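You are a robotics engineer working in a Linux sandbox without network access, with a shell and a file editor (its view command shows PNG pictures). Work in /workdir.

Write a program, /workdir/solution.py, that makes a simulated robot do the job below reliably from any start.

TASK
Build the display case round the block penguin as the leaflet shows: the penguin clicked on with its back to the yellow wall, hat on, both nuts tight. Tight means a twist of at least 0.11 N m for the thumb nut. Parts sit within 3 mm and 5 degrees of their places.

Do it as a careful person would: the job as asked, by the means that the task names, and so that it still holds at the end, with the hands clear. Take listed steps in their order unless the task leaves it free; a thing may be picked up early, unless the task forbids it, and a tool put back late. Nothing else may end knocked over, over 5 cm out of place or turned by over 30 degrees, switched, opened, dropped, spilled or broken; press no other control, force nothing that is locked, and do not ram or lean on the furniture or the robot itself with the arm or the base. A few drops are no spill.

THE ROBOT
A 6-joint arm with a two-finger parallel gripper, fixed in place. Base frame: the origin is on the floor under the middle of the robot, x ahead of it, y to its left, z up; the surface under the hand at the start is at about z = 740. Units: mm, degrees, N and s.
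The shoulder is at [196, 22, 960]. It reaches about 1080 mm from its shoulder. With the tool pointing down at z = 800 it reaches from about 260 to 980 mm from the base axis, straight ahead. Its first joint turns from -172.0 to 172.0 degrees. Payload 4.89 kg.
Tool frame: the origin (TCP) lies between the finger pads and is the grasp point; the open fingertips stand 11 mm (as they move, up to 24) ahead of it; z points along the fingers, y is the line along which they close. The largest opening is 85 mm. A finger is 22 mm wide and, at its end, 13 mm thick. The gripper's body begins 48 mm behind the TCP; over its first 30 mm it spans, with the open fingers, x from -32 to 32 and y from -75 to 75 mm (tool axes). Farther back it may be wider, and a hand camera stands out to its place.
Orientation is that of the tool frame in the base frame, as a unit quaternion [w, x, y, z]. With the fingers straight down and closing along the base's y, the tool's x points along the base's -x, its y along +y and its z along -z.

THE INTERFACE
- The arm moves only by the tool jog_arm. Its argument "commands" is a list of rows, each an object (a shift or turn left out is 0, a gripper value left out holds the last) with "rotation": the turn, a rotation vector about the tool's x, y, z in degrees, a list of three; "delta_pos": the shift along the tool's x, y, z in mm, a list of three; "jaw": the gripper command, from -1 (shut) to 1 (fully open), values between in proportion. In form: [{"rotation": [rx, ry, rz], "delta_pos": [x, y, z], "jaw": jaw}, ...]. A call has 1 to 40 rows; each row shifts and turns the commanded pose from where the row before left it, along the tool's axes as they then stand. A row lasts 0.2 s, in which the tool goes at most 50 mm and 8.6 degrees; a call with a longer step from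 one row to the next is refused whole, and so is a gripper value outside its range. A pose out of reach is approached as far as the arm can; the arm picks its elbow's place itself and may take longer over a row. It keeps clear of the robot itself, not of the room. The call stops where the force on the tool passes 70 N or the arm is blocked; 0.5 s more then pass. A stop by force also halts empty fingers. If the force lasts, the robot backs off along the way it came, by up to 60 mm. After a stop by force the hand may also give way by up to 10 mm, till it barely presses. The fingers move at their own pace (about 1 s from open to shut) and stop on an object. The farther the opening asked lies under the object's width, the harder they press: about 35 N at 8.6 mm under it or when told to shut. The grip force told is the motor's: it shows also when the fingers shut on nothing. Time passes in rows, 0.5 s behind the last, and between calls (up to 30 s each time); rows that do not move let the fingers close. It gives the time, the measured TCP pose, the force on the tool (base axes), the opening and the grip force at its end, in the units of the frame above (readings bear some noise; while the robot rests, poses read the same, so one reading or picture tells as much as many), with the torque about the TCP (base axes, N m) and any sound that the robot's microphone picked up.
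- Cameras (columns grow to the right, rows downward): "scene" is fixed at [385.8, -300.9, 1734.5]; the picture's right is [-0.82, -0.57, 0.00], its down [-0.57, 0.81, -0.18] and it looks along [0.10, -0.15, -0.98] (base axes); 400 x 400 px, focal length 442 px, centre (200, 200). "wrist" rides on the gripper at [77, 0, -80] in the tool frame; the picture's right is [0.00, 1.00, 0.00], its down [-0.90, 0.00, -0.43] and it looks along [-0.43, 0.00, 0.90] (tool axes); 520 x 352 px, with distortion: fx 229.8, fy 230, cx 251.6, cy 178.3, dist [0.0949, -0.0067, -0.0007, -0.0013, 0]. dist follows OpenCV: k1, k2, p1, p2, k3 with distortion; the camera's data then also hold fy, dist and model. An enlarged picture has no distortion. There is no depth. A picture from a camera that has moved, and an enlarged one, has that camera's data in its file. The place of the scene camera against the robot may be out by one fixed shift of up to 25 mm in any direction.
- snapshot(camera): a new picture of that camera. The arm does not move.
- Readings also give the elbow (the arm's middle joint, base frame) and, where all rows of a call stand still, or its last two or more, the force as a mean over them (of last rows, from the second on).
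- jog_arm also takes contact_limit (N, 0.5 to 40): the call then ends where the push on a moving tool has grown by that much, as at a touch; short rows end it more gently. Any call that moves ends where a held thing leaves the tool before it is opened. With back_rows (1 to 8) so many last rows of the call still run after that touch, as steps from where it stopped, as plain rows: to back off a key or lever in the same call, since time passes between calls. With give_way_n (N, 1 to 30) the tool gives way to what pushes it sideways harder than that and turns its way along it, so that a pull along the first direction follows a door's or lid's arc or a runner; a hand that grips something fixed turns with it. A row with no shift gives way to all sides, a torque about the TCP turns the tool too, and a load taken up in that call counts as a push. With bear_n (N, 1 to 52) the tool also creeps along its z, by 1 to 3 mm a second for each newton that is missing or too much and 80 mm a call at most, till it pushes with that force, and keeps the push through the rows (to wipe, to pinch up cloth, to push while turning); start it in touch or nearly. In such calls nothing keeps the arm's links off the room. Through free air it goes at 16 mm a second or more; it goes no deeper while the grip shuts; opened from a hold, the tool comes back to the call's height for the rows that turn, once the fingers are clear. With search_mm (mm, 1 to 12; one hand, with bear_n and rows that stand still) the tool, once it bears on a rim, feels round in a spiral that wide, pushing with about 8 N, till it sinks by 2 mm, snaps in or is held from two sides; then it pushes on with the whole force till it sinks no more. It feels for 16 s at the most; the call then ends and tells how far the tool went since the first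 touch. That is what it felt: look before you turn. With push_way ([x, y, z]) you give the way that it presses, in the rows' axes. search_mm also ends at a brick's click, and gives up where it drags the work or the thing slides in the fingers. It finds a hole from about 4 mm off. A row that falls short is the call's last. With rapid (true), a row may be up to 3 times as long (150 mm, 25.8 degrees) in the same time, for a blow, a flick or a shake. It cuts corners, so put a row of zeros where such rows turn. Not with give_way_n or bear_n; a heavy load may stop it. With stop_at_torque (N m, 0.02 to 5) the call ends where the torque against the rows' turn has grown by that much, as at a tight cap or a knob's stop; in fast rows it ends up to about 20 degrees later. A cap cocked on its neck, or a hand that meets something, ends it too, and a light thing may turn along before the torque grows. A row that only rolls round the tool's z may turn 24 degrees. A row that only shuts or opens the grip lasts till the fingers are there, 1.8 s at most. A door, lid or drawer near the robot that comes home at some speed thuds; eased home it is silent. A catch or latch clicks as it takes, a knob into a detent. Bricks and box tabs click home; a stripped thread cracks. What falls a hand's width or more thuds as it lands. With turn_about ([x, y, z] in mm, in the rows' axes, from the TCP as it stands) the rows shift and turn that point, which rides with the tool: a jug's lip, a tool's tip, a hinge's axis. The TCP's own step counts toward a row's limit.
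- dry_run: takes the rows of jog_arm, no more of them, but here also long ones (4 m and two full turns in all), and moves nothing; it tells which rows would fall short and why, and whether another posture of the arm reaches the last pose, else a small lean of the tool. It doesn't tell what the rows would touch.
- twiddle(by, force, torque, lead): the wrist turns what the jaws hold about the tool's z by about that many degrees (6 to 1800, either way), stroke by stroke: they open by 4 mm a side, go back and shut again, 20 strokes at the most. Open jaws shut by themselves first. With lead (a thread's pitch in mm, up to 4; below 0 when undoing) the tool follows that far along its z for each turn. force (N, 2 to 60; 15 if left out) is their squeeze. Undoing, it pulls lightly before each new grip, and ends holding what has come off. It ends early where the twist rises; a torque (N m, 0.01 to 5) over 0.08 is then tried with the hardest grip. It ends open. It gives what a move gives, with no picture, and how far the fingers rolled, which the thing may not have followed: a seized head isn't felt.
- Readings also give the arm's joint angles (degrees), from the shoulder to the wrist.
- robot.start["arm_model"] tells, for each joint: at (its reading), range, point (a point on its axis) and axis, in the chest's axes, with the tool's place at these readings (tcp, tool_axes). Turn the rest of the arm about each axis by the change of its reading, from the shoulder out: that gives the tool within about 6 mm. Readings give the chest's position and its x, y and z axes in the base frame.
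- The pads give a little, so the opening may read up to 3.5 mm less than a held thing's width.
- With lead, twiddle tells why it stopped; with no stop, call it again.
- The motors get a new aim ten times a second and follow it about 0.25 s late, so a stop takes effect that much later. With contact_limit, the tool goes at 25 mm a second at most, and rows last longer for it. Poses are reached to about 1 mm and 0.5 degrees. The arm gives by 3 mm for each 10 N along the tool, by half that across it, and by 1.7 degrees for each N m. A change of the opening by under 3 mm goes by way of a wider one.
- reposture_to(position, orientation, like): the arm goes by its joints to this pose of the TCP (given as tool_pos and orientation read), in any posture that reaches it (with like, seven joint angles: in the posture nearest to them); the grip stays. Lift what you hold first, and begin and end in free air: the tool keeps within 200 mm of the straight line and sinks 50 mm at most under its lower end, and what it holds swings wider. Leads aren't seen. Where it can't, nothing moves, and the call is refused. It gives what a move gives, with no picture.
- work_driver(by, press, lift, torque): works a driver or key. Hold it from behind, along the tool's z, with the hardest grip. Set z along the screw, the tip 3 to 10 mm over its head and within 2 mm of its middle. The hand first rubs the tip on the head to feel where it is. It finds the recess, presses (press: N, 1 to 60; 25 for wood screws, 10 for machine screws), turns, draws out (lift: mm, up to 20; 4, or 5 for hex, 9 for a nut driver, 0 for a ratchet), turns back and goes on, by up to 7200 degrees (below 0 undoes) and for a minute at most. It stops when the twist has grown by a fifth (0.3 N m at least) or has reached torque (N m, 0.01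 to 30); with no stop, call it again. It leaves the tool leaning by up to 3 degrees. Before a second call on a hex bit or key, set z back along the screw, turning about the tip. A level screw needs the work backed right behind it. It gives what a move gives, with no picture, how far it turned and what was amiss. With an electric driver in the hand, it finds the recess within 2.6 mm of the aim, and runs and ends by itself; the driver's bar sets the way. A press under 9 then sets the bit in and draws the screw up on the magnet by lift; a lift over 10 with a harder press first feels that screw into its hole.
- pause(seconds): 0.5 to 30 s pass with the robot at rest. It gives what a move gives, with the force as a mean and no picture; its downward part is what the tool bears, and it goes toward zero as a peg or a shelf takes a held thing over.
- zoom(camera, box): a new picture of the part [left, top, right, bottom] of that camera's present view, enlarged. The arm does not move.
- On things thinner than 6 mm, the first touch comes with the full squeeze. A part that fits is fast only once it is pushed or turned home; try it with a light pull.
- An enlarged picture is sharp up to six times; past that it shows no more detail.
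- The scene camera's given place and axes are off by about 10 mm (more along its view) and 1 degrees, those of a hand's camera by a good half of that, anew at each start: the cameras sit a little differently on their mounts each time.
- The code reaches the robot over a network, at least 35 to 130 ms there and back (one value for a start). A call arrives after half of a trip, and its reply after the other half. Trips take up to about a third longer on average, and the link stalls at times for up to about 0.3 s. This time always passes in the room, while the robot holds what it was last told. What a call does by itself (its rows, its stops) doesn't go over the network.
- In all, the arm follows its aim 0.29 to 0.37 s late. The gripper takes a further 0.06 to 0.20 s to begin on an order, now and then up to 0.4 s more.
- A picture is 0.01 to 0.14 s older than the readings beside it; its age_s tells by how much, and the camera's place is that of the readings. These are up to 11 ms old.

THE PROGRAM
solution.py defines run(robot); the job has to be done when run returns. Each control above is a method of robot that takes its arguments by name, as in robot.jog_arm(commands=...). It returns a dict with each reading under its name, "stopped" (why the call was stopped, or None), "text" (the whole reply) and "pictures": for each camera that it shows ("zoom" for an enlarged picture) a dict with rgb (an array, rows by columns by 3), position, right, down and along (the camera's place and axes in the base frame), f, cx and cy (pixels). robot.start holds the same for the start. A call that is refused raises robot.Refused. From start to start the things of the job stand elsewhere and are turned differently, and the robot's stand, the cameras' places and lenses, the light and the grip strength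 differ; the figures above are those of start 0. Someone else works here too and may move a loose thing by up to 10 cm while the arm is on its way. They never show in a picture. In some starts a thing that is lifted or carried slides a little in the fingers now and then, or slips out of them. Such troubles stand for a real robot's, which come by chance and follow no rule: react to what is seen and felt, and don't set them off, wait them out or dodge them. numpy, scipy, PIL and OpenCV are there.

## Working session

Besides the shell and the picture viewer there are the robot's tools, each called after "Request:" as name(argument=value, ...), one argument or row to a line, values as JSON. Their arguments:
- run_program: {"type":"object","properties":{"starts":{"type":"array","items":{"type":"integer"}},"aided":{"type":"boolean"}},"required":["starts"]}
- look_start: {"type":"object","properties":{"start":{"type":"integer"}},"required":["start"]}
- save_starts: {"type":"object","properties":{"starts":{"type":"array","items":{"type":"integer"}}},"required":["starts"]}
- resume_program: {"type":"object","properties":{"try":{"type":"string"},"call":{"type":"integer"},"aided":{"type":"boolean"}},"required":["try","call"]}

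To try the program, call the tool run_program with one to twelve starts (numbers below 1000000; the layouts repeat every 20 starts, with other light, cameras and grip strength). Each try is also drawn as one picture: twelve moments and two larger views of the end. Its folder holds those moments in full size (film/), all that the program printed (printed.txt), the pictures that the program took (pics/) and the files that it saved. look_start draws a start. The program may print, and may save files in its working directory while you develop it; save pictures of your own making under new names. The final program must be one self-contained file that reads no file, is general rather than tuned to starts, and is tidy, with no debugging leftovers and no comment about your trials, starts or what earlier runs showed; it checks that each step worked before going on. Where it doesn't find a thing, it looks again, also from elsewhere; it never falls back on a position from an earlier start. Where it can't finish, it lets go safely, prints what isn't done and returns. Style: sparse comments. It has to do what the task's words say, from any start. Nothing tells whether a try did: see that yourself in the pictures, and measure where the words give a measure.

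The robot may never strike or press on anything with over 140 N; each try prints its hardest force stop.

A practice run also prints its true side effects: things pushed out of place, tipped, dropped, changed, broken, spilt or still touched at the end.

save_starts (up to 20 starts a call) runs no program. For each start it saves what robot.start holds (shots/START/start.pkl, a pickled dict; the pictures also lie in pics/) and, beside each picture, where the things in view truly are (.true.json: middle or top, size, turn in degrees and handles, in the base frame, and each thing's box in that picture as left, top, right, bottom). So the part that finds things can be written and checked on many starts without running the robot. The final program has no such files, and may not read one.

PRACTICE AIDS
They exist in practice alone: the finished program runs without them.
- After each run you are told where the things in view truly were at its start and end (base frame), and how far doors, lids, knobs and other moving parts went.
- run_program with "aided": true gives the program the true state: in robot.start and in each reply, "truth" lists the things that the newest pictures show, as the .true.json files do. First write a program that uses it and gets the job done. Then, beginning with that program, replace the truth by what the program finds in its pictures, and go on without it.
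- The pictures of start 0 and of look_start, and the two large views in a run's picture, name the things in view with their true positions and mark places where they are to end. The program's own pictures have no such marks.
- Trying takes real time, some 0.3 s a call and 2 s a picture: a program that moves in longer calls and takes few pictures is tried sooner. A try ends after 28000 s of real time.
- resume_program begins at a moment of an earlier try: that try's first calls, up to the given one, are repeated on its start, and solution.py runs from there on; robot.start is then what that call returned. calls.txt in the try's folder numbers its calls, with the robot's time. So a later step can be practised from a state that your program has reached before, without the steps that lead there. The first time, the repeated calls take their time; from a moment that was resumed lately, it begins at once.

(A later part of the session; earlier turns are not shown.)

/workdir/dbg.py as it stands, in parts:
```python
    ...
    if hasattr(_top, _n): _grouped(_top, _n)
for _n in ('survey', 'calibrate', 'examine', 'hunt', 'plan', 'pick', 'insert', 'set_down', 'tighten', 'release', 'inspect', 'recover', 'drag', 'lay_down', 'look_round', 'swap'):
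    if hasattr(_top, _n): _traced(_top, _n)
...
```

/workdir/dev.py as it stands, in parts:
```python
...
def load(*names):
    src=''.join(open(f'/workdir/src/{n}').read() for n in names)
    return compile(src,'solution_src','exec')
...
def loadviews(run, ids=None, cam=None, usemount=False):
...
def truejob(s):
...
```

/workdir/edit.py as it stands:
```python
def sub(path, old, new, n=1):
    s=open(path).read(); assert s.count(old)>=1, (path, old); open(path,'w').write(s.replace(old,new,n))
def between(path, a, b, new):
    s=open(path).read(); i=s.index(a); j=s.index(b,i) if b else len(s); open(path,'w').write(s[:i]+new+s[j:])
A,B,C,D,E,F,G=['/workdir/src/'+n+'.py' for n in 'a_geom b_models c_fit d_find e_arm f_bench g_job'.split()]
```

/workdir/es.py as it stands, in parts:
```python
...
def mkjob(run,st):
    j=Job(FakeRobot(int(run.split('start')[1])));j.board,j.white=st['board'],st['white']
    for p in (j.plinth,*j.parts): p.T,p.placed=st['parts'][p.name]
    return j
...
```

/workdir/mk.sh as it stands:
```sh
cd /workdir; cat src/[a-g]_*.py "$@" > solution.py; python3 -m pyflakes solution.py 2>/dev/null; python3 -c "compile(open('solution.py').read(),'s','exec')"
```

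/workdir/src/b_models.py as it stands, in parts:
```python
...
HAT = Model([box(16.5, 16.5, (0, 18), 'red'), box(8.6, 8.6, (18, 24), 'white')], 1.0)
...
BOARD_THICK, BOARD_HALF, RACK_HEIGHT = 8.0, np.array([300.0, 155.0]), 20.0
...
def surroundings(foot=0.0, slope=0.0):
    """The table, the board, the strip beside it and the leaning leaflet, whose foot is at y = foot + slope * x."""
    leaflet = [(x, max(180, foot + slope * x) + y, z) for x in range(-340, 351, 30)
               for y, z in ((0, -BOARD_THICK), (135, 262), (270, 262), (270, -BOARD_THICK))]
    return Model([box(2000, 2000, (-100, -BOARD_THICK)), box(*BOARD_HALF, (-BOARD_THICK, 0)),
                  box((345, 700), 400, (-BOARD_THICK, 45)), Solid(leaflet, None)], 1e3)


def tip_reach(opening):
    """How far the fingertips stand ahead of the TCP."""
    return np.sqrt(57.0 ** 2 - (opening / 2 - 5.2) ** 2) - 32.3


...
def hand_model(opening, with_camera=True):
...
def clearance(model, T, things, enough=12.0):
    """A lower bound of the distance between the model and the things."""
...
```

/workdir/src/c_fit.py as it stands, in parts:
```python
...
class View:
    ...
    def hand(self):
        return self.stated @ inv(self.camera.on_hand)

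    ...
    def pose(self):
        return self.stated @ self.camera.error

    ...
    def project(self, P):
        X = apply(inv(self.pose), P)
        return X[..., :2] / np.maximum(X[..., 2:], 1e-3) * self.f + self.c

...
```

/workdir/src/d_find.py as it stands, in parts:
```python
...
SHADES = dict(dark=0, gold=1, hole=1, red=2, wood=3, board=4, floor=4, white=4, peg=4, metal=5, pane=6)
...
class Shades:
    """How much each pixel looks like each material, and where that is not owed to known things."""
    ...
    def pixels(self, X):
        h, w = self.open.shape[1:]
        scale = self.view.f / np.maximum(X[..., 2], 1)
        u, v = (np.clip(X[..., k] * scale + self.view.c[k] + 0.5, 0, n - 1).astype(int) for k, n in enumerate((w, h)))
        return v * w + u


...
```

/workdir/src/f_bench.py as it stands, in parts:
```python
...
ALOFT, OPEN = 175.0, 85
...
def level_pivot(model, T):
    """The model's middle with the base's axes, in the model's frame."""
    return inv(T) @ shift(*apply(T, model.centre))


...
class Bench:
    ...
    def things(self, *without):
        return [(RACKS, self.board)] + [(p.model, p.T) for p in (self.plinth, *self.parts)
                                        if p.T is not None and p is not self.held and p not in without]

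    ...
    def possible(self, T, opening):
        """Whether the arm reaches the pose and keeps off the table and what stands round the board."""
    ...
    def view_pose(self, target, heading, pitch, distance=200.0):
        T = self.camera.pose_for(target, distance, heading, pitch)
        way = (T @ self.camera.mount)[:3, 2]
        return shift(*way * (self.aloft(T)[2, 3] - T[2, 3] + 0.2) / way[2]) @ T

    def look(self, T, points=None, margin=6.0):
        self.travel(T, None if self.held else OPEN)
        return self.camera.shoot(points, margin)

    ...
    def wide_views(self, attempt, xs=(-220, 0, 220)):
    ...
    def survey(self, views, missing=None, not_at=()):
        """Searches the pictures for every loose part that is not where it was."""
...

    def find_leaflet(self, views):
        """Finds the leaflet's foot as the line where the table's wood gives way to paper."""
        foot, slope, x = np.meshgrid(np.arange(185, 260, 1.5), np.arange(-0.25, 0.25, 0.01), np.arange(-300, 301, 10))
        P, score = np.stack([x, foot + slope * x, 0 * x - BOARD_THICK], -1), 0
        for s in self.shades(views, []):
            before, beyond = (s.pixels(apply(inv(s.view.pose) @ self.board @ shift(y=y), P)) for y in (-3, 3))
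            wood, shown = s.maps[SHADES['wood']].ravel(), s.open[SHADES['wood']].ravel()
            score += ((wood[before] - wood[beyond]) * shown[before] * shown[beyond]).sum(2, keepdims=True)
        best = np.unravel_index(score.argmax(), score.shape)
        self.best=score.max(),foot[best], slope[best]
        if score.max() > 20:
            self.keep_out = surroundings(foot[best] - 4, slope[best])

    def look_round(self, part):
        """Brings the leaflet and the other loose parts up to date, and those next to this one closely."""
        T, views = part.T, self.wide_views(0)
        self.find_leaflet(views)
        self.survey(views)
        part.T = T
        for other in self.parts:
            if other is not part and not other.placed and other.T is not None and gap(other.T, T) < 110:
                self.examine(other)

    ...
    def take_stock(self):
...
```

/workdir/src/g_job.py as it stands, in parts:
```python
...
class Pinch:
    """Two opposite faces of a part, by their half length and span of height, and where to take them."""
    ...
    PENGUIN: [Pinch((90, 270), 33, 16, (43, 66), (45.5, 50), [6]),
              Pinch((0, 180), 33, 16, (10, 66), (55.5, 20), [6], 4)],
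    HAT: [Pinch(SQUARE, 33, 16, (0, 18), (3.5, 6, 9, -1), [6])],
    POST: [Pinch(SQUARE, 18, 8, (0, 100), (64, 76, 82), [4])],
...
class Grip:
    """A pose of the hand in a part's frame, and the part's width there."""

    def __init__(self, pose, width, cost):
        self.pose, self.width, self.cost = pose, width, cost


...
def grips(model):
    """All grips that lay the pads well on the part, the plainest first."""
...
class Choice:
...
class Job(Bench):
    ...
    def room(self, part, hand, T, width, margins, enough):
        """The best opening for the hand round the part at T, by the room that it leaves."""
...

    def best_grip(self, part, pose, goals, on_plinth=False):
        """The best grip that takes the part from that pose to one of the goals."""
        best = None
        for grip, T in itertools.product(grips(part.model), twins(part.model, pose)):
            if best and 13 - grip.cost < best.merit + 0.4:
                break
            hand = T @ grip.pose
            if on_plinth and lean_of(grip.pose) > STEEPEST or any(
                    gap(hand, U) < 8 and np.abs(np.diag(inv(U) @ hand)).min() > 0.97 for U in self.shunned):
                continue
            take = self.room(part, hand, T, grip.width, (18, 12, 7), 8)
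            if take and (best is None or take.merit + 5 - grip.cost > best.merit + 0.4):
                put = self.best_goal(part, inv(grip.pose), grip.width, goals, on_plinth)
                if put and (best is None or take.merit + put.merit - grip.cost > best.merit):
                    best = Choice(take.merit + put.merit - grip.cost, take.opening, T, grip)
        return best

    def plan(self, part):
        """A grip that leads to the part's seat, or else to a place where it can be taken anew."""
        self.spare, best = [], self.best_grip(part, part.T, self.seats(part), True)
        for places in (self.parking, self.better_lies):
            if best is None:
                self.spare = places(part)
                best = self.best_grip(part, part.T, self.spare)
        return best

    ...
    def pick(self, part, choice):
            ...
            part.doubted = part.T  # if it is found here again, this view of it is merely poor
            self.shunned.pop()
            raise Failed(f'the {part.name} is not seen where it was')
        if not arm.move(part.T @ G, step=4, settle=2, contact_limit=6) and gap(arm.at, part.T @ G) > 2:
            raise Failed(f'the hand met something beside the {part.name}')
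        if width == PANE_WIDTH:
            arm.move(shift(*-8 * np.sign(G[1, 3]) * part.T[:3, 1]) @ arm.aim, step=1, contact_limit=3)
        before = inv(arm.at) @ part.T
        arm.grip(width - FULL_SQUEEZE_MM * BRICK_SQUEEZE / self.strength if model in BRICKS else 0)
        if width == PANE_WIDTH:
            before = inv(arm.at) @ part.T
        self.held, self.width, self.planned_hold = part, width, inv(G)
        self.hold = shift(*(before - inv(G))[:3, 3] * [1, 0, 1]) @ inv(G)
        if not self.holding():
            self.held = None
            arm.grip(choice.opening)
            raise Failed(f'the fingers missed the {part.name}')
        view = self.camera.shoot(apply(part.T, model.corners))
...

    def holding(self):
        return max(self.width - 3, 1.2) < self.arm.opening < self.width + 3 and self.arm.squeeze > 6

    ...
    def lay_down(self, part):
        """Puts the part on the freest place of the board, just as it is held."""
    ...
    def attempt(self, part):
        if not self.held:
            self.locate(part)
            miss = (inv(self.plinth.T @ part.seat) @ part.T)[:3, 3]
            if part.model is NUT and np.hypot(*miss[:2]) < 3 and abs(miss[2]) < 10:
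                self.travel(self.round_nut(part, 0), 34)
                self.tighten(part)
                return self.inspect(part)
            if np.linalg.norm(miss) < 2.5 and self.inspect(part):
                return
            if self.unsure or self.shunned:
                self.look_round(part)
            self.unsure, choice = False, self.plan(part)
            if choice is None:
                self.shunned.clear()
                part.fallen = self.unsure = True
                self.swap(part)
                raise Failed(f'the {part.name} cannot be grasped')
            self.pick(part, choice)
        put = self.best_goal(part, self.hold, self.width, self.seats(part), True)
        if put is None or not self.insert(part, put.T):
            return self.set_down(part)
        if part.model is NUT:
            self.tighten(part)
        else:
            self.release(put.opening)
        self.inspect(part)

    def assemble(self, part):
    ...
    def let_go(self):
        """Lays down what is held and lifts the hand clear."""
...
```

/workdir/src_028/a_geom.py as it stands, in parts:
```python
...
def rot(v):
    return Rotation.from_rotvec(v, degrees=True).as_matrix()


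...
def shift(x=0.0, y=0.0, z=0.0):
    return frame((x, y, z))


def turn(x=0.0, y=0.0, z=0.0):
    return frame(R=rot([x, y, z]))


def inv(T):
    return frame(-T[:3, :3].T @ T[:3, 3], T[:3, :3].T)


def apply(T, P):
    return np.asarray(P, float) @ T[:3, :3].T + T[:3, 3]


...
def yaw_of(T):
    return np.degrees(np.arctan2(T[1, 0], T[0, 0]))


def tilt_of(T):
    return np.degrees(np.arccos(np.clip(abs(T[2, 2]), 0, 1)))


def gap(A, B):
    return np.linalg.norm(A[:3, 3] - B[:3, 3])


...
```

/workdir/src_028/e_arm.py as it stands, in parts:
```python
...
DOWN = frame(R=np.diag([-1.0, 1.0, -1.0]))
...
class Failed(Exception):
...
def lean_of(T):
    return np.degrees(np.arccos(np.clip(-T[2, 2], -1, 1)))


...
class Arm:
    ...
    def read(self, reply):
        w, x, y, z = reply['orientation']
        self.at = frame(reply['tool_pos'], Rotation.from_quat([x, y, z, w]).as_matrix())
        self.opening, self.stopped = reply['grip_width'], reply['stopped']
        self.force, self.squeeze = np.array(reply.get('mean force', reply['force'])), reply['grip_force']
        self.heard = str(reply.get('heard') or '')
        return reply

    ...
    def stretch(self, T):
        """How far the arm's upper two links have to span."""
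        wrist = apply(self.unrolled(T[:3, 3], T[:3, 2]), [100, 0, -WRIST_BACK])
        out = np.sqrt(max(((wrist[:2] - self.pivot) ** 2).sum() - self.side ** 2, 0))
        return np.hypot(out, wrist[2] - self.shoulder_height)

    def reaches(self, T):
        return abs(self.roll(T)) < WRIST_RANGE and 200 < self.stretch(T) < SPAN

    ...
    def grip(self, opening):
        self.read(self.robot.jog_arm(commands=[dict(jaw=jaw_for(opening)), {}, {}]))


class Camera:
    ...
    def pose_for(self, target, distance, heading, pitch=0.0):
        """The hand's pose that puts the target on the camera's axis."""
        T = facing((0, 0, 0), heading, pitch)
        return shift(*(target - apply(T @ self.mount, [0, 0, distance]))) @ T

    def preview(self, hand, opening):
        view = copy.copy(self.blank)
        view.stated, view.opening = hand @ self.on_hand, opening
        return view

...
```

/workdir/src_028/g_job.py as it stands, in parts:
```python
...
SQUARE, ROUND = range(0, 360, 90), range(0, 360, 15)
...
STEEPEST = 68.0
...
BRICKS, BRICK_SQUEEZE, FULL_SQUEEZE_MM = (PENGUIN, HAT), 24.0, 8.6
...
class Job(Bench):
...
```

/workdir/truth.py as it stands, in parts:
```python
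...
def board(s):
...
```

```bash
cd /workdir && export OMP_NUM_THREADS=1 && python3 - <<'E'
from edit import *
between(F,'    def find_leaflet(','    def look_round(','''    def find_leaflet(self):
        """Finds the leaflet's foot as the line where the table's wood ends."""
        view = self.look(self.view_pose(apply(self.board, [0, 205, 0]), yaw_of(self.board) + 90, 5, 350))
        s = Shades(view, self.white, held=self.load(view.hand))
        wood, shown = s.maps[SHADES['wood']].ravel(), s.open[SHADES['wood']].ravel()
        foot, slope, x = np.meshgrid(np.arange(185, 260, 1.5), np.arange(-0.25, 0.25, 0.01), np.arange(-300, 301, 10))
        P = np.stack([x, foot + slope * x, 0 * x - BOARD_THICK], -1)
        before, beyond = (s.pixels(apply(inv(view.pose) @ self.board @ shift(y=y), P)) for y in (-3, 3))
        score = (wood[before] * (shown - wood)[beyond]).sum(2, keepdims=True)
        best = np.unravel_index(score.argmax(), score.shape)
        if score.max() > 18:
            self.keep_out = surroundings(foot[best] - 4, slope[best])

''')
sub(F,'''        """Brings the leaflet and the other loose parts up to date, and those next to this one closely."""
        T, views = part.T, self.wide_views(0)
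        self.find_leaflet(views)
        self.survey(views)
''','''        """Brings the other loose parts up to date, and what is next to this one closely."""
        T = part.T
        if (inv(self.board) @ T)[1, 3] > 40:
            self.find_leaflet()
        self.survey(self.wide_views(0))
''')
sub(F,"s = Shades(view, self.white, held=self.load(view.hand))","s = Shades(view, self.white)")
sub(G,'''              Pinch((0, 180), 33, 16, (10, 66), (55.5, 20), [6], 4)],
''','''              Pinch((0, 180), 33, 16, (10, 66), (55.5, 20), [6], 4), Pinch((90, 270), 65, 8, (18, 37), [18], [], 12),
              *[Pinch((0, 180), 76, 6, (-6, 6), [-8], [], 12, shift(z=38) @ turn(x=x)) for x in (-90, 90)]],
''')
E
cat > e39.py <<'E'
from dev import *
for s in range(20):
    j=truejob(s);T=j.view_pose(apply(j.board, [0, 205, 0]), yaw_of(j.board) + 90, 5, 350)
    print(s,j.possible(T,85),apply(inv(j.board),T[:3,3]).round(),round(j.arm.stretch(T)),end=' | ')
    scene=j.robot.start['pictures']['scene'];m=scene['position'] + scene['along'] * (748 - scene['position'][2]) / scene['along'][2]
    h=np.degrees(np.arctan2(m[1],m[0]))
    for aside in (0,200,-200):
        T=j.camera.pose_for(apply(shift(*m)@turn(z=h),[40,40+aside,0]),500,h,-4);print(round(j.arm.stretch(T)),round(T[2,3]),end=' ')
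    print(j.camera.preview(j.camera.pose_for(apply(shift(*m)@turn(z=h),[40,40,0]),500,h,-4),85).project(j.board[:3,3]).round())
E
python3 e39.py
```

```text
0 True [ -0. 111. 230.] 648 | 611 1129 637 1129 636 1129 [240. 161.]
1 True [ -0. 111. 230.] 690 | 605 1129 631 1129 631 1129 [259. 185.]
2 True [ -0. 111. 230.] 672 | 646 1130 672 1130 671 1130 [257. 152.]
3 True [  0. 111. 230.] 695 | 723 1129 747 1129 746 1129 [246. 117.]
4 True [ -0. 111. 230.] 651 | 554 1129 581 1129 582 1129 [244. 197.]
5 True [ -1. 110. 230.] 546 | 591 1129 622 1129 614 1129 [212. 120.]
6 True [ -0. 110. 230.] 735 | 657 1129 681 1129 682 1129 [254. 176.]
7 True [  1. 111. 230.] 552 | 519 1129 550 1129 544 1129 [208. 172.]
8 True [  0. 111. 230.] 642 | 580 1130 607 1130 607 1130 [238. 177.]
9 True [  1. 111. 230.] 686 | 646 1130 669 1130 673 1130 [290. 158.]
10 True [ -0. 110. 230.] 737 | 667 1130 691 1130 694 1130 [270. 171.]
11 True [ -1. 111. 230.] 656 | 570 1129 598 1129 595 1129 [285. 189.]
12 True [  1. 111. 230.] 742 | 573 1129 599 1129 600 1129 [268. 222.]
13 True [ -1. 111. 230.] 741 | 679 1129 703 1129 703 1129 [277. 166.]
14 True [ -1. 111. 230.] 595 | 554 1130 582 1130 582 1130 [258. 171.]
15 True [ -1. 110. 230.] 535 | 550 1130 578 1130 577 1130 [280. 144.]
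16 True [  1. 112. 230.] 597 | 510 1129 538 1129 540 1129 [306. 196.]
17 True [ -0. 110. 230.] 606 | 534 1130 567 1130 558 1130 [195. 185.]
18 True [  0. 111. 230.] 588 | 579 1129 605 1129 607 1129 [263. 152.]
19 True [  0. 108. 237.] 591 | 681 1137 704 1137 707 1137 [266.  87.]
```

```bash
cd /workdir && export OMP_NUM_THREADS=1 && sed -i "s/'look_round', 'swap')/'look_round', 'swap', 'find_leaflet')/" dbg.py && tail -32 dbg.py && cat > t14.py <<'E'

DROPS = (0, 1)
_travel = Job.travel
def travel(self, goal, opening=None):
    arm, part = self.arm, self.held
    if part is None or part not in self.to_drop: return _travel(self, goal, opening)
    self.to_drop.remove(part)
    for _ in range(200):
        T = self.board @ shift(self.rng.uniform(-200, 200), self.rng.uniform(135, 165), 95) @ turn(z=self.rng.uniform(0, 360)) @ turn(y=self.rng.uniform(-30, 30)) @ turn(x=self.rng.uniform(-20, 20)) @ inv(self.hold)
        if self.possible(T, 50) and clearance(hand_model(50), T, self.things(part)) > 10 and clearance(part.model, T @ self.hold, self.things(part), 60) > 55: break
    _travel(self, T)
    arm.grip(self.width + 6)
    raise Failed('TEST DROP')
Job.travel = travel
def _run(robot):
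    job = Job(robot)
    job.take_stock()
    job.rng = np.random.default_rng(int(time.time() * 1000))
    job.to_drop = [job.parts[k] for k in DROPS]
    for part in job.parts[:max(DROPS) + 1]:
        try: job.assemble(part)
        except Stuck as e:
            print('STUCK', e); job.let_go(); break
    print('Not done:', [p.name for p in job.parts[:2] if not p.placed])
E
sh mk.sh dbg.py t14.py
```

```text
    r = _search(model, *a, **k); note('      search', _name(model), ' '.join('%.2f' % s for s, _ in r)); return r
_shoot = Camera.shoot
def shoot(self, *a, **k):
    v = _shoot(self, *a, **k)
    DBG['views'] += 1; v.id = DBG['views']; v.truth = DBG['truth']
    pickle.dump(dict(rgb=v.rgb.astype(np.uint8), f=v.f, c=v.c, S=v.stated, opening=v.opening, on_hand=self.on_hand, error=self.error, at=self.arm.at, truth=DBG['truth']), open('v%03d.pkl' % v.id, 'wb'))
    return v
Camera.shoot = shoot
class Spy:
    def __init__(s, r):
        s.r = r; s.start = r.start; s.Refused = r.Refused; DBG['truth'] = r.start.get('truth')
    def __getattr__(s, k):
        def call(**kw):
            d = getattr(s.r, k)(**kw)
            DBG['calls'] += 1; DBG['t'] = d.get('t', DBG['t'])
            if d.get('truth'): DBG['truth'] = d['truth']
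            extra = {a: b for a, b in d.items() if not a.startswith('stopped') and a not in ('stopped', 'text', 't', 'tool_pos', 'orientation', 'force', 'torque', 'grip_width', 'grip_force', 'joint angles', 'elbow', "joints allow a turn about the tool's z of", 'chest position', 'chest axes', 'truth', 'pictures', 'mean force')}
            opts = {a: b for a, b in kw.items() if a != 'commands'}
            changed = abs(d.get('grip_width', DBG.get('w', 0)) - DBG.get('w', 0)) > 1; DBG['w'] = d.get('grip_width', DBG.get('w', 0))
            if 'tool_pos' in d and (changed or k not in ('jog_arm', 'zoom') or d['stopped'] or extra or np.linalg.norm(d['force']) > 4):
                note('   ', k, opts, '->', 'TOUCH' if 'changed by as much' in (d['stopped'] or '') else d['stopped'], d['tool_pos'], 'F', d.get('mean force', d['force']), 'M', d['torque'], 'w', d['grip_width'], d['grip_force'], extra or '')
            return d
        return call
_run = run
def run(robot):
    t, w = time.process_time(), time.time()
    try:
        _run(Spy(robot))
    except Exception:
        note(traceback.format_exc()); print("CRASH", traceback.format_exc().splitlines()[-1])
    finally:
        print('cpu %.0f wall %.0f pics %d' % (time.process_time() - t, time.time() - w, DBG['views']))
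```

Request:
run_program(
  starts=[12,13,17,19,3,7],
  aided=true,
)

```text
start 12: the program ran to its end; ended at 1002 s after 445 calls; force stops 0; side effects: none; picture: runs/033_start12/film.png
truly, at the start (base frame, mm): case plinth middle [557.0, -423.0, 815.0], turned 43.0 degrees; corner post middle [391.0, -546.0, 798.0], turned -135.0 degrees; corner post middle [342.0, -595.0, 798.0], turned -135.0 degrees; acrylic pane middle [659.0, -262.0, 797.0], turned -135.0 degrees; acrylic pane middle [698.0, -300.0, 797.0], turned -135.0 degrees; acrylic pane middle [737.0, -339.0, 797.0], turned -135.0 degrees; case lid middle [643.0, -568.0, 761.0], turned 64.0 degrees; block penguin middle [294.0, -536.0, 782.0], turned -143.0 degrees; red bobble hat middle [722.0, -203.0, 760.0], turned 8.0 degrees; thumb nut middle [711.0, -423.0, 755.0], turned -78.0 degrees; thumb nut middle [778.0, -243.0, 755.0], turned -164.0 degrees; folded yellow t-shirt middle [223.0, -795.0, 771.0], turned -134.0 degrees; folded yellow t-shirt middle [233.0, -799.0, 750.0], turned -136.0 degrees
truly, at the end (base frame, mm): case plinth middle [557.0, -422.0, 815.0], turned 43.0 degrees; corner post middle [391.0, -546.0, 798.0], turned -135.0 degrees; corner post middle [342.0, -595.0, 798.0], turned -135.0 degrees; acrylic pane middle [659.0, -262.0, 797.0], turned -135.0 degrees; acrylic pane middle [698.0, -300.0, 797.0], turned -135.0 degrees; acrylic pane middle [737.0, -339.0, 797.0], turned -135.0 degrees; case lid middle [643.0, -567.0, 761.0], turned 64.0 degrees; block penguin middle [560.0, -425.0, 811.0], turned 43.0 degrees; red bobble hat middle [692.0, -659.0, 752.0], turned 118.0 degrees; thumb nut middle [711.0, -423.0, 755.0], turned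 -78.0 degrees; thumb nut middle [778.0, -243.0, 755.0], turned -164.0 degrees; case work board middle [596.0, -480.0, 754.0], turned -135.0 degrees; case leaflet middle [770.0, -743.0, 873.0], turned -142.0 degrees
penguin: TEST DROP
hat: TEST DROP
hat: the hat cannot be grasped
hat: the hat cannot be grasped
hat: the hat cannot be grasped
hat: the hat cannot be grasped
hat: the hat cannot be grasped
hat: the hat cannot be grasped
hat: the hat cannot be grasped
hat: the hat cannot be grasped
hat: the hat cannot be grasped
hat: the hat cannot be grasped
hat: the hat cannot be grasped
STUCK the hat could not be fitted
Not done: ['hat']
cpu 363 wall 1315 pics 136

start 13: the program ran to its end; ended at 992 s after 346 calls; force stops 0; side effects: none; picture: runs/033_start13/film.png
truly, at the start (base frame, mm): case plinth middle [584.0, -408.0, 815.0], turned -136.0 degrees; corner post middle [416.0, -507.0, 798.0], turned -136.0 degrees; corner post middle [365.0, -555.0, 798.0], turned -136.0 degrees; acrylic pane middle [692.0, -231.0, 797.0], turned -136.0 degrees; acrylic pane middle [730.0, -271.0, 797.0], turned -136.0 degrees; acrylic pane middle [768.0, -311.0, 797.0], turned -136.0 degrees; case lid middle [547.0, -641.0, 761.0], turned -151.0 degrees; block penguin middle [683.0, -566.0, 786.0], turned -86.0 degrees; red bobble hat middle [759.0, -181.0, 760.0], turned -43.0 degrees; thumb nut middle [712.0, -455.0, 755.0], turned -151.0 degrees; thumb nut middle [619.0, -238.0, 755.0], turned -88.0 degrees
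truly, at the end (base frame, mm): case plinth middle [584.0, -408.0, 815.0], turned -136.0 degrees; corner post middle [416.0, -507.0, 798.0], turned -136.0 degrees; corner post middle [365.0, -555.0, 798.0], turned -136.0 degrees; acrylic pane middle [692.0, -231.0, 797.0], turned -136.0 degrees; acrylic pane middle [730.0, -271.0, 797.0], turned -136.0 degrees; acrylic pane middle [768.0, -311.0, 797.0], turned -136.0 degrees; case lid middle [547.0, -641.0, 761.0], turned -151.0 degrees; block penguin middle [581.0, -405.0, 811.0], turned -136.0 degrees; red bobble hat middle [584.0, -408.0, 851.0], turned 133.0 degrees; thumb nut middle [712.0, -455.0, 755.0], turned -151.0 degrees; thumb nut middle [619.0, -238.0, 755.0], turned -88.0 degrees; case work board middle [622.0, -448.0, 754.0], turned -136.0 degrees; case leaflet middle [889.0, -610.0, 873.0], turned -138.0 degrees
penguin: TEST DROP
penguin: the penguin cannot be grasped
hat: TEST DROP
Not done: []
cpu 367 wall 1221 pics 100

start 17: the program ran to its end; ended at 1089 s after 443 calls; force stops 0; side effects: none; picture: runs/033_start17/film.png
truly, at the start (base frame, mm): case plinth middle [531.0, -340.0, 815.0], turned -113.0 degrees; corner post middle [325.0, -408.0, 798.0], turned -133.0 degrees; corner post middle [277.0, -459.0, 798.0], turned -133.0 degrees; acrylic pane middle [585.0, -117.0, 797.0], turned -133.0 degrees; acrylic pane middle [625.0, -154.0, 797.0], turned -133.0 degrees; acrylic pane middle [665.0, -192.0, 797.0], turned -133.0 degrees; case lid middle [473.0, -518.0, 761.0], turned 156.0 degrees; block penguin middle [607.0, -433.0, 786.0], turned 46.0 degrees; red bobble hat middle [489.0, -141.0, 758.0], turned 23.0 degrees; thumb nut middle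 [376.0, -366.0, 755.0], turned -44.0 degrees; thumb nut middle [605.0, -45.0, 755.0], turned -129.0 degrees; case work board middle [528.0, -337.0, 754.0], turned -133.0 degrees
truly, at the end (base frame, mm): case plinth middle [531.0, -340.0, 815.0], turned -113.0 degrees; corner post middle [325.0, -408.0, 798.0], turned -133.0 degrees; corner post middle [277.0, -459.0, 798.0], turned -133.0 degrees; acrylic pane middle [585.0, -117.0, 797.0], turned -133.0 degrees; acrylic pane middle [625.0, -154.0, 797.0], turned -133.0 degrees; acrylic pane middle [665.0, -192.0, 797.0], turned -133.0 degrees; case lid middle [473.0, -518.0, 761.0], turned 156.0 degrees; block penguin middle [527.0, -338.0, 811.0], turned -113.0 degrees; red bobble hat middle [658.0, -477.0, 754.0], turned -178.0 degrees; thumb nut middle [376.0, -366.0, 755.0], turned -43.0 degrees; thumb nut middle [605.0, -45.0, 755.0], turned -129.0 degrees; case work board middle [528.0, -337.0, 754.0], turned -133.0 degrees; folded yellow t-shirt middle [152.0, -654.0, 771.0], turned -134.0 degrees; folded yellow t-shirt middle [162.0, -658.0, 750.0], turned -136.0 degrees; case leaflet middle [734.0, -560.0, 873.0], turned -137.0 degrees; crumpled yellow t-shirt middle [354.0, -832.0, 773.0]
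penguin: TEST DROP
hat: TEST DROP
hat: the hat cannot be grasped
hat: the hat cannot be grasped
hat: the hat cannot be grasped
hat: the hat cannot be grasped
hat: the hat cannot be grasped
hat: the hat cannot be grasped
hat: the hat cannot be grasped
hat: the hat cannot be grasped
hat: the hat cannot be grasped
hat: the hat cannot be grasped
hat: the hat cannot be grasped
STUCK the hat could not be fitted
Not done: ['hat']
cpu 445 wall 1408 pics 136

start 19: the program ran to its end; ended at 988 s after 360 calls; force stops 0; side effects: none; picture: runs/033_start19/film.png
truly, at the start (base frame, mm): case plinth middle [397.0, -443.0, 815.0], turned 47.0 degrees; corner post middle [194.0, -504.0, 798.0], turned -136.0 degrees; corner post middle [143.0, -552.0, 798.0], turned -136.0 degrees; acrylic pane middle [469.0, -228.0, 797.0], turned -136.0 degrees; acrylic pane middle [507.0, -267.0, 797.0], turned -136.0 degrees; acrylic pane middle [545.0, -307.0, 797.0], turned -136.0 degrees; case lid middle [366.0, -624.0, 761.0], turned -123.0 degrees; block penguin middle [191.0, -603.0, 786.0], turned 115.0 degrees; red bobble hat middle [569.0, -453.0, 760.0], turned -82.0 degrees; thumb nut middle [244.0, -572.0, 755.0], turned -41.0 degrees; thumb nut middle [231.0, -521.0, 755.0], turned -65.0 degrees; case work board middle [400.0, -444.0, 754.0], turned -136.0 degrees; case leaflet middle [679.0, -594.0, 873.0], turned -133.0 degrees
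truly, at the end (base frame, mm): case plinth middle [397.0, -443.0, 815.0], turned 47.0 degrees; corner post middle [194.0, -504.0, 798.0], turned -136.0 degrees; corner post middle [143.0, -552.0, 798.0], turned -136.0 degrees; acrylic pane middle [469.0, -228.0, 797.0], turned -136.0 degrees; acrylic pane middle [507.0, -267.0, 797.0], turned -136.0 degrees; acrylic pane middle [545.0, -307.0, 797.0], turned -136.0 degrees; case lid middle [366.0, -624.0, 761.0], turned -123.0 degrees; block penguin middle [400.0, -445.0, 811.0], turned 47.0 degrees; red bobble hat middle [557.0, -559.0, 752.0], turned -131.0 degrees; thumb nut middle [244.0, -572.0, 755.0], turned -41.0 degrees; thumb nut middle [231.0, -521.0, 755.0], turned -65.0 degrees; folded yellow t-shirt middle [46.0, -760.0, 771.0], turned -134.0 degrees; case work board middle [400.0, -444.0, 754.0], turned -136.0 degrees; folded yellow t-shirt middle [56.0, -764.0, 750.0], turned -136.0 degrees; crumpled yellow t-shirt middle [248.0, -938.0, 773.0]
penguin: TEST DROP
hat: TEST DROP
hat: the hat cannot be grasped
hat: the hat cannot be grasped
hat: the hat cannot be grasped
hat: the hat cannot be grasped
hat: the hat cannot be grasped
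hat: the hat cannot be grasped
hat: the hat cannot be grasped
hat: the hat cannot be grasped
hat: the hat cannot be grasped
hat: the hat cannot be grasped
hat: the hat cannot be grasped
STUCK the hat could not be fitted
Not done: ['hat']
cpu 435 wall 1383 pics 111

start 3: the program ran to its end; ended at 965 s after 371 calls; force stops 0; side effects: none; picture: runs/033_start3/film.png
truly, at the start (base frame, mm): case plinth middle [637.0, -474.0, 815.0], turned 93.0 degrees; corner post middle [365.0, -496.0, 798.0], turned -135.0 degrees; corner post middle [315.0, -546.0, 798.0], turned -135.0 degrees; acrylic pane middle [636.0, -216.0, 797.0], turned -135.0 degrees; acrylic pane middle [675.0, -256.0, 797.0], turned -135.0 degrees; acrylic pane middle [714.0, -295.0, 797.0], turned -135.0 degrees; case lid middle [427.0, -658.0, 761.0], turned 147.0 degrees; block penguin middle [540.0, -577.0, 786.0], turned 126.0 degrees; red bobble hat middle [452.0, -448.0, 760.0], turned -132.0 degrees; thumb nut middle [500.0, -302.0, 755.0], turned -59.0 degrees; thumb nut middle [424.0, -396.0, 755.0], turned 48.0 degrees; case work board middle [570.0, -434.0, 754.0], turned -135.0 degrees
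truly, at the end (base frame, mm): case plinth middle [637.0, -473.0, 815.0], turned 93.0 degrees; corner post middle [365.0, -496.0, 798.0], turned -135.0 degrees; corner post middle [315.0, -546.0, 798.0], turned -135.0 degrees; acrylic pane middle [636.0, -216.0, 797.0], turned -135.0 degrees; acrylic pane middle [675.0, -256.0, 797.0], turned -135.0 degrees; acrylic pane middle [714.0, -295.0, 797.0], turned -135.0 degrees; case lid middle [427.0, -658.0, 761.0], turned 147.0 degrees; block penguin middle [641.0, -473.0, 811.0], turned 93.0 degrees; red bobble hat middle [643.0, -611.0, 756.0], turned 3.0 degrees; thumb nut middle [500.0, -302.0, 755.0], turned -59.0 degrees; thumb nut middle [424.0, -396.0, 755.0], turned 48.0 degrees; case work board middle [570.0, -434.0, 754.0], turned -135.0 degrees; folded yellow t-shirt middle [188.0, -760.0, 771.0], turned -134.0 degrees; folded yellow t-shirt middle [197.0, -764.0, 750.0], turned -136.0 degrees; case leaflet middle [781.0, -632.0, 873.0], turned -138.0 degrees; crumpled yellow t-shirt middle [390.0, -938.0, 773.0]
penguin: TEST DROP
penguin: stopped in row 8: the held thing left the tool; the commanded pose is now the measured one
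hat: TEST DROP
hat: the hat cannot be grasped
hat: the hat cannot be grasped
hat: the hat cannot be grasped
hat: the hat cannot be grasped
hat: the hat cannot be grasped
hat: the hat cannot be grasped
hat: the hat cannot be grasped
hat: the hat cannot be grasped
hat: the hat cannot be grasped
hat: the hat cannot be grasped
hat: the hat cannot be grasped
STUCK the hat could not be fitted
Not done: ['hat']
cpu 440 wall 1376 pics 115

start 7: the program ran to its end; ended at 617 s after 233 calls; force stops 0; side effects: none; picture: runs/033_start7/film.png
truly, at the start (base frame, mm): case plinth middle [422.0, -308.0, 815.0], turned -124.0 degrees; corner post middle [240.0, -399.0, 798.0], turned -137.0 degrees; corner post middle [189.0, -446.0, 798.0], turned -137.0 degrees; acrylic pane middle [519.0, -126.0, 797.0], turned -137.0 degrees; acrylic pane middle [556.0, -166.0, 797.0], turned -137.0 degrees; acrylic pane middle [594.0, -207.0, 797.0], turned -137.0 degrees; case lid middle [365.0, -513.0, 761.0], turned -138.0 degrees; block penguin middle [224.0, -535.0, 786.0], turned 30.0 degrees; red bobble hat middle [604.0, -103.0, 760.0], turned 159.0 degrees; thumb nut middle [684.0, -250.0, 755.0], turned -84.0 degrees; thumb nut middle [548.0, -362.0, 755.0], turned 18.0 degrees; case work board middle [447.0, -342.0, 754.0], turned -137.0 degrees; folded yellow t-shirt middle [81.0, -654.0, 771.0], turned -134.0 degrees; folded yellow t-shirt middle [91.0, -658.0, 750.0], turned -136.0 degrees
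truly, at the end (base frame, mm): case plinth middle [422.0, -308.0, 815.0], turned -124.0 degrees; corner post middle [240.0, -399.0, 798.0], turned -137.0 degrees; corner post middle [189.0, -446.0, 798.0], turned -137.0 degrees; acrylic pane middle [519.0, -126.0, 797.0], turned -137.0 degrees; acrylic pane middle [557.0, -166.0, 797.0], turned -137.0 degrees; acrylic pane middle [594.0, -207.0, 797.0], turned -137.0 degrees; case lid middle [365.0, -513.0, 761.0], turned -138.0 degrees; block penguin middle [418.0, -306.0, 811.0], turned -123.0 degrees; red bobble hat middle [422.0, -308.0, 851.0], turned 146.0 degrees; thumb nut middle [684.0, -249.0, 755.0], turned -86.0 degrees; thumb nut middle [548.0, -363.0, 755.0], turned 18.0 degrees; case work board middle [447.0, -342.0, 754.0], turned -137.0 degrees; case leaflet middle [643.0, -587.0, 873.0], turned -129.0 degrees
penguin: TEST DROP
hat: TEST DROP
Not done: []
cpu 245 wall 910 pics 64
```

```bash
cd /workdir && export OMP_NUM_THREADS=1 && python3 - <<'E'
from edit import *
sub(G,'''    """A pose of the hand in a part's frame, and the part's width there."""

    def __init__(self, pose, width, cost):
        self.pose, self.width, self.cost = pose, width, cost
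''','''    """A pose of the hand in a part's frame, and the part's width there; a loose one does not suit its faces."""

    def __init__(self, pose, width, cost, loose=False):
        self.pose, self.width, self.cost, self.loose = pose, width, cost, loose
''')
sub(G,'''            if on_plinth and lean_of(grip.pose) > STEEPEST or any(
                    gap(hand, U) < 8 and np.abs(np.diag(inv(U) @ hand)).min() > 0.97 for U in self.shunned):
                continue
''','''            if on_plinth and lean_of(grip.pose) > STEEPEST or self.shuns(hand):
                continue
''')
sub(G,'''    def best_grip(self''','''    def shuns(self, hand):
        return any(gap(hand, U) < 8 and np.abs(np.diag(inv(U) @ hand)).min() > 0.97 for U in self.shunned)

    def best_grip(self''')
sub(G,'''    def plan(self, part):
''','''    def loose_grip(self, part):
        """A pinch from any side that has room; the squeeze will turn the part to suit the pads."""
        middle, found = level_pivot(part.model, part.T), []
        leans = [turn()] + [turn(*rot([0, 0, way]) @ [lean, 0, 0]) for lean in (15, 30, 45) for way in range(0, 360, 45)]
        for lean, heading, depth in itertools.product(leans, ROUND, (7, 2)):
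            G = middle @ lean @ turn(z=heading) @ DOWN
            across = apply(inv(G), part.model.corners)[:, 1]
            width = int(np.ptp(across)) + 1
            if width < OPEN - 7:
                G = G @ shift(y=across.min() + width / 2, z=depth - tip_reach(width))
                found.append(Grip(G, width, width + lean_of(lean @ DOWN) / 5 - depth, True))
        for grip in sorted(found, key=lambda g: g.cost):
            take = not self.shuns(part.T @ grip.pose) and self.room(part, part.T @ grip.pose, part.T, grip.width, (12, 7), 4)
            if take:
                return Choice(take.merit, take.opening, part.T, grip)

    def plan(self, part):
''')
sub(G,'''        arm.grip(width - FULL_SQUEEZE_MM * BRICK_SQUEEZE / self.strength if model in BRICKS else 0)
''','''        if choice.grip.loose:
            width = self.close_gently(width)
        else:
            arm.grip(width - FULL_SQUEEZE_MM * BRICK_SQUEEZE / self.strength if model in BRICKS else 0)
''')
sub(G,'''    def holding(self):
''','''    def close_gently(self, width):
        """Closes the fingers by steps till they squeeze, and gives the width that they found."""
        for opening in np.arange(width, -4, -3.2):
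            self.arm.grip(opening)
            if self.arm.squeeze > 13:
                break
        return round(self.arm.opening)

    def holding(self):
''')
sub(G,'''            if self.unsure or self.shunned:
                self.look_round(part)
            self.unsure, choice = False, self.plan(part)
            if choice is None:
''','''            wary, self.unsure = self.unsure or bool(self.shunned), False
            if wary:
                self.look_round(part)
            choice = self.plan(part) or wary and self.loose_grip(part)
            if not choice:
''')
sub(G,'''            self.pick(part, choice)
''','''            self.pick(part, choice)
            if choice.grip.loose:
                return self.lay_down(part)
''')
E
cat > e40.py <<'E'
from e30 import *
for s in sys.argv[1:]:
    run='033_start'+s
    st=pickle.load(open(sorted(glob.glob(f'runs/{run}/s[0-9]*.pkl'))[-1],'rb'));j=mkjob(run,st);p=j.parts[1];p.fallen=True
    L=open(f'runs/{run}/log.txt').read().split('\n')
    for f in sorted(glob.glob(f'runs/{run}/v[0-9]*.pkl'))[::-1]:
        v=loadviews(run,[int(f[-7:-4])],usemount=True)[0]
        if np.abs(apply(inv(j.board),v.hand[:3,3])-[0,111,230]).max()<12: break
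    j.look=lambda *a:v;j.find_leaflet();j.arm.aim=v.hand
    print(run,'foot',j.keep_out.solids[3].points[::4][[0,11,23],1].round(),'hat',apply(inv(j.board)@p.T,HAT.centre).round(),round(yaw_of(inv(j.board)@p.T)),round(tilt_of(p.T)))
    t=time.time();c=j.loose_grip(p)
    print(c and (c.merit,c.opening,c.grip.width,round(lean_of(p.T@c.grip.pose)),(inv(j.board)@p.T@c.grip.pose)[:3,1:].round(2).T.tolist()),round(time.time()-t))
E
python3 e40.py 12 17 19 3
```

```text
033_start12 foot [264. 221. 180.] hat [ 61. 193.   4.] 73 0
(4, 48, 36, 15, [[-0.95, 0.28, -0.13], [0.18, 0.18, -0.97], [57.29, 189.42, 24.69]]) 0
033_start17 foot [232. 209. 184.] hat [ 13. 191.   7.] -135 42
(4, 62, 50, 0, [[-1.0, 0.03, -0.0], [0.0, 0.0, -1.0], [14.5, 190.68, 20.66]]) 1
033_start19 foot [181. 204. 230.] hat [-34. 191.   4.] -84 0
None 1
033_start3 foot [205. 192. 180.] hat [ 73. 177.   8.] 139 48
None 1
```

```bash
cd /workdir && export OMP_NUM_THREADS=1 && cat >> e40.py <<'E'
    rows=[]
    for g in grips(HAT):
        H=p.T@g.pose
        if lean_of(H)<68 and j.arm.reaches(H): rows.append((j.keep_out.depth(apply(inv(j.board)@H,hand_model(40).skin)).min(0),lean_of(H),g.pose[:3,3]))
    rows.sort(key=lambda r:-(r[0]-[2.3,2.3,5,5]).min())
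    for r in rows[:3]: print('   ',*r)
E
python3 e40.py 19 3 | cut -c1-150; grep -n "HAT" runs/033_start19/log.txt | tail -3 | cut -c1-200;  grep -n "HAT" runs/033_start3/log.txt | tail -3 | cut -c1-200
```

```text
033_start19 foot [181. 204. 230.] hat [-34. 191.   4.] -84 0
None 1
    [  8.68  12.61 296.22  13.36] 33.99995895950272 [15.82 -0.   -9.57]
    [  8.68  12.61 296.22  13.36] 33.99995895950272 [15.82  0.   -9.57]
    [  7.69  11.42 294.78  14.88] 44.99995893738675 [18.42 -0.   -7.42]
033_start3 foot [205. 192. 180.] hat [ 73. 177.   8.] 139 48
None 1
    [  8.34   0.34 213.13  -1.35] 13.648209496555985 [ 0.    3.82 -9.57]
    [  8.34   0.34 221.09  -1.35] 13.648209496555985 [ 0.    3.82 -9.57]
    [ 12.77   4.77 218.37  -2.14] 13.648209496555985 [ 0.    9.82 -9.57]
396:[347 945s] f104 measure HAT v [106, 107] 0.78 n244 d [  0.6   0.8  -4.4  13.4 -11.8  -0.5] at [ 556.1 -559.   762.4] yaw 49.4 tilt 0.0 ERR [-0.9  0.  -1.6] low -1.6 yaw 0 tilt 180
397:[347 945s] f105 measure HAT v [106, 107] 0.77 n241 d [ 0.1  0.8 -1.9  7.9  6.  -0.9] at [ 556.1 -559.   762.3] yaw 139.3 tilt 0.0 ERR [-0.9  0.  -1.7] low -1.7 yaw 0 tilt 180
402:[359 969s]       search HAT 0.55 0.55 0.54 0.54 0.53 0.52 0.51 0.50
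388:[358 925s] f118 measure HAT v [110, 111] 0.71 n222 d [-1.1  2.  -1.1  3.2  0.8 -3.9] at [ 641.7 -601.8  762.6] yaw 3.2 tilt 47.6 ERR [-0.7  0.3 -1.5] low 2.0 yaw 0 tilt 133
389:[358 925s] f119 measure HAT v [110, 111] 0.35 n109 d [ 3.8 -0.  -1.7 -6.8 -9.9 -6.2] at [ 637.4 -612.4  765. ] yaw 120.2 tilt 42.2 ERR [0.8 3.4 0.1] low 2.9 yaw 27 tilt 133
390:[358 925s] f120 measure HAT v [110, 111] 0.36 n113 d [  4.1   0.5 -11.9  -8.3  -4.6   4.3] at [ 643.5 -607.7  769.4] yaw -176.8 tilt 1.4 ERR [0.7 3.6 1.5] low 9.2 yaw 0 tilt 133
```

```bash
cd /workdir && export OMP_NUM_THREADS=1 && python3 - <<'E'
from edit import *
between(G,'    def loose_grip(','    def plan(','''    def loose_grip(self, part):
        """A pinch from any side that has room; the squeeze will turn the part to suit the pads."""
        middle, found = level_pivot(part.model, part.T), []
        for lean, way, heading in itertools.product((0, 15, 30, 45), range(0, 360, 45), ROUND):
            G = middle @ turn(z=way) @ turn(y=lean) @ turn(z=heading) @ DOWN
            across = apply(inv(G), part.model.corners)[:, 1]
            width = int(np.ptp(across)) + 1
            if width < OPEN - 7 and (lean or not way):
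                found += [Grip(G @ shift(x, across.min() + width / 2, depth - tip_reach(width)), width,
                               width + lean / 5 + abs(x) / 2 - depth, True) for x in (0, -7, 7) for depth in (7, 2)]
        for grip in sorted(found, key=lambda g: g.cost):
            hand = part.T @ grip.pose
            take = not self.shuns(hand) and self.room(part, hand, part.T, grip.width, (12, 7), 4)
            if take:
                return Choice(take.merit, take.opening, part.T, grip)

''')
E
sed -i '/^    rows=\[\]/,$d' e40.py; python3 e40.py 12 17 19 3 | cut -c1-150
```

```text
033_start12 foot [264. 221. 180.] hat [ 61. 193.   4.] 73 0
(4, 48, 36, 15, [[-0.95, 0.28, -0.13], [0.18, 0.18, -0.97], [57.29, 189.42, 24.69]]) 1
033_start17 foot [232. 209. 184.] hat [ 13. 191.   7.] -135 42
(4, 62, 50, 0, [[-1.0, 0.03, -0.0], [0.0, 0.0, -1.0], [14.5, 190.68, 20.66]]) 1
033_start19 foot [181. 204. 230.] hat [-34. 191.   4.] -84 0
(4, 48, 36, 0, [[-1.0, -0.02, 0.0], [-0.0, -0.0, -1.0], [-33.76, 184.41, 20.37]]) 0
033_start3 foot [205. 192. 180.] hat [ 73. 177.   8.] 139 48
(4, 56, 44, 15, [[-0.97, -0.01, 0.26], [-0.26, -0.0, -0.97], [76.05, 169.8, 28.1]]) 1
```

```bash
cd /workdir && sed -i 's/^DROPS = (0, 1)/DROPS = (1,)/; s/uniform(135, 165), 95/uniform(160, 175), 70/' t14.py && sed -i "s/'swap', 'find_leaflet')/'swap', 'find_leaflet', 'loose_grip')/" dbg.py && sh mk.sh dbg.py t14.py
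```

```text
(no output)
```

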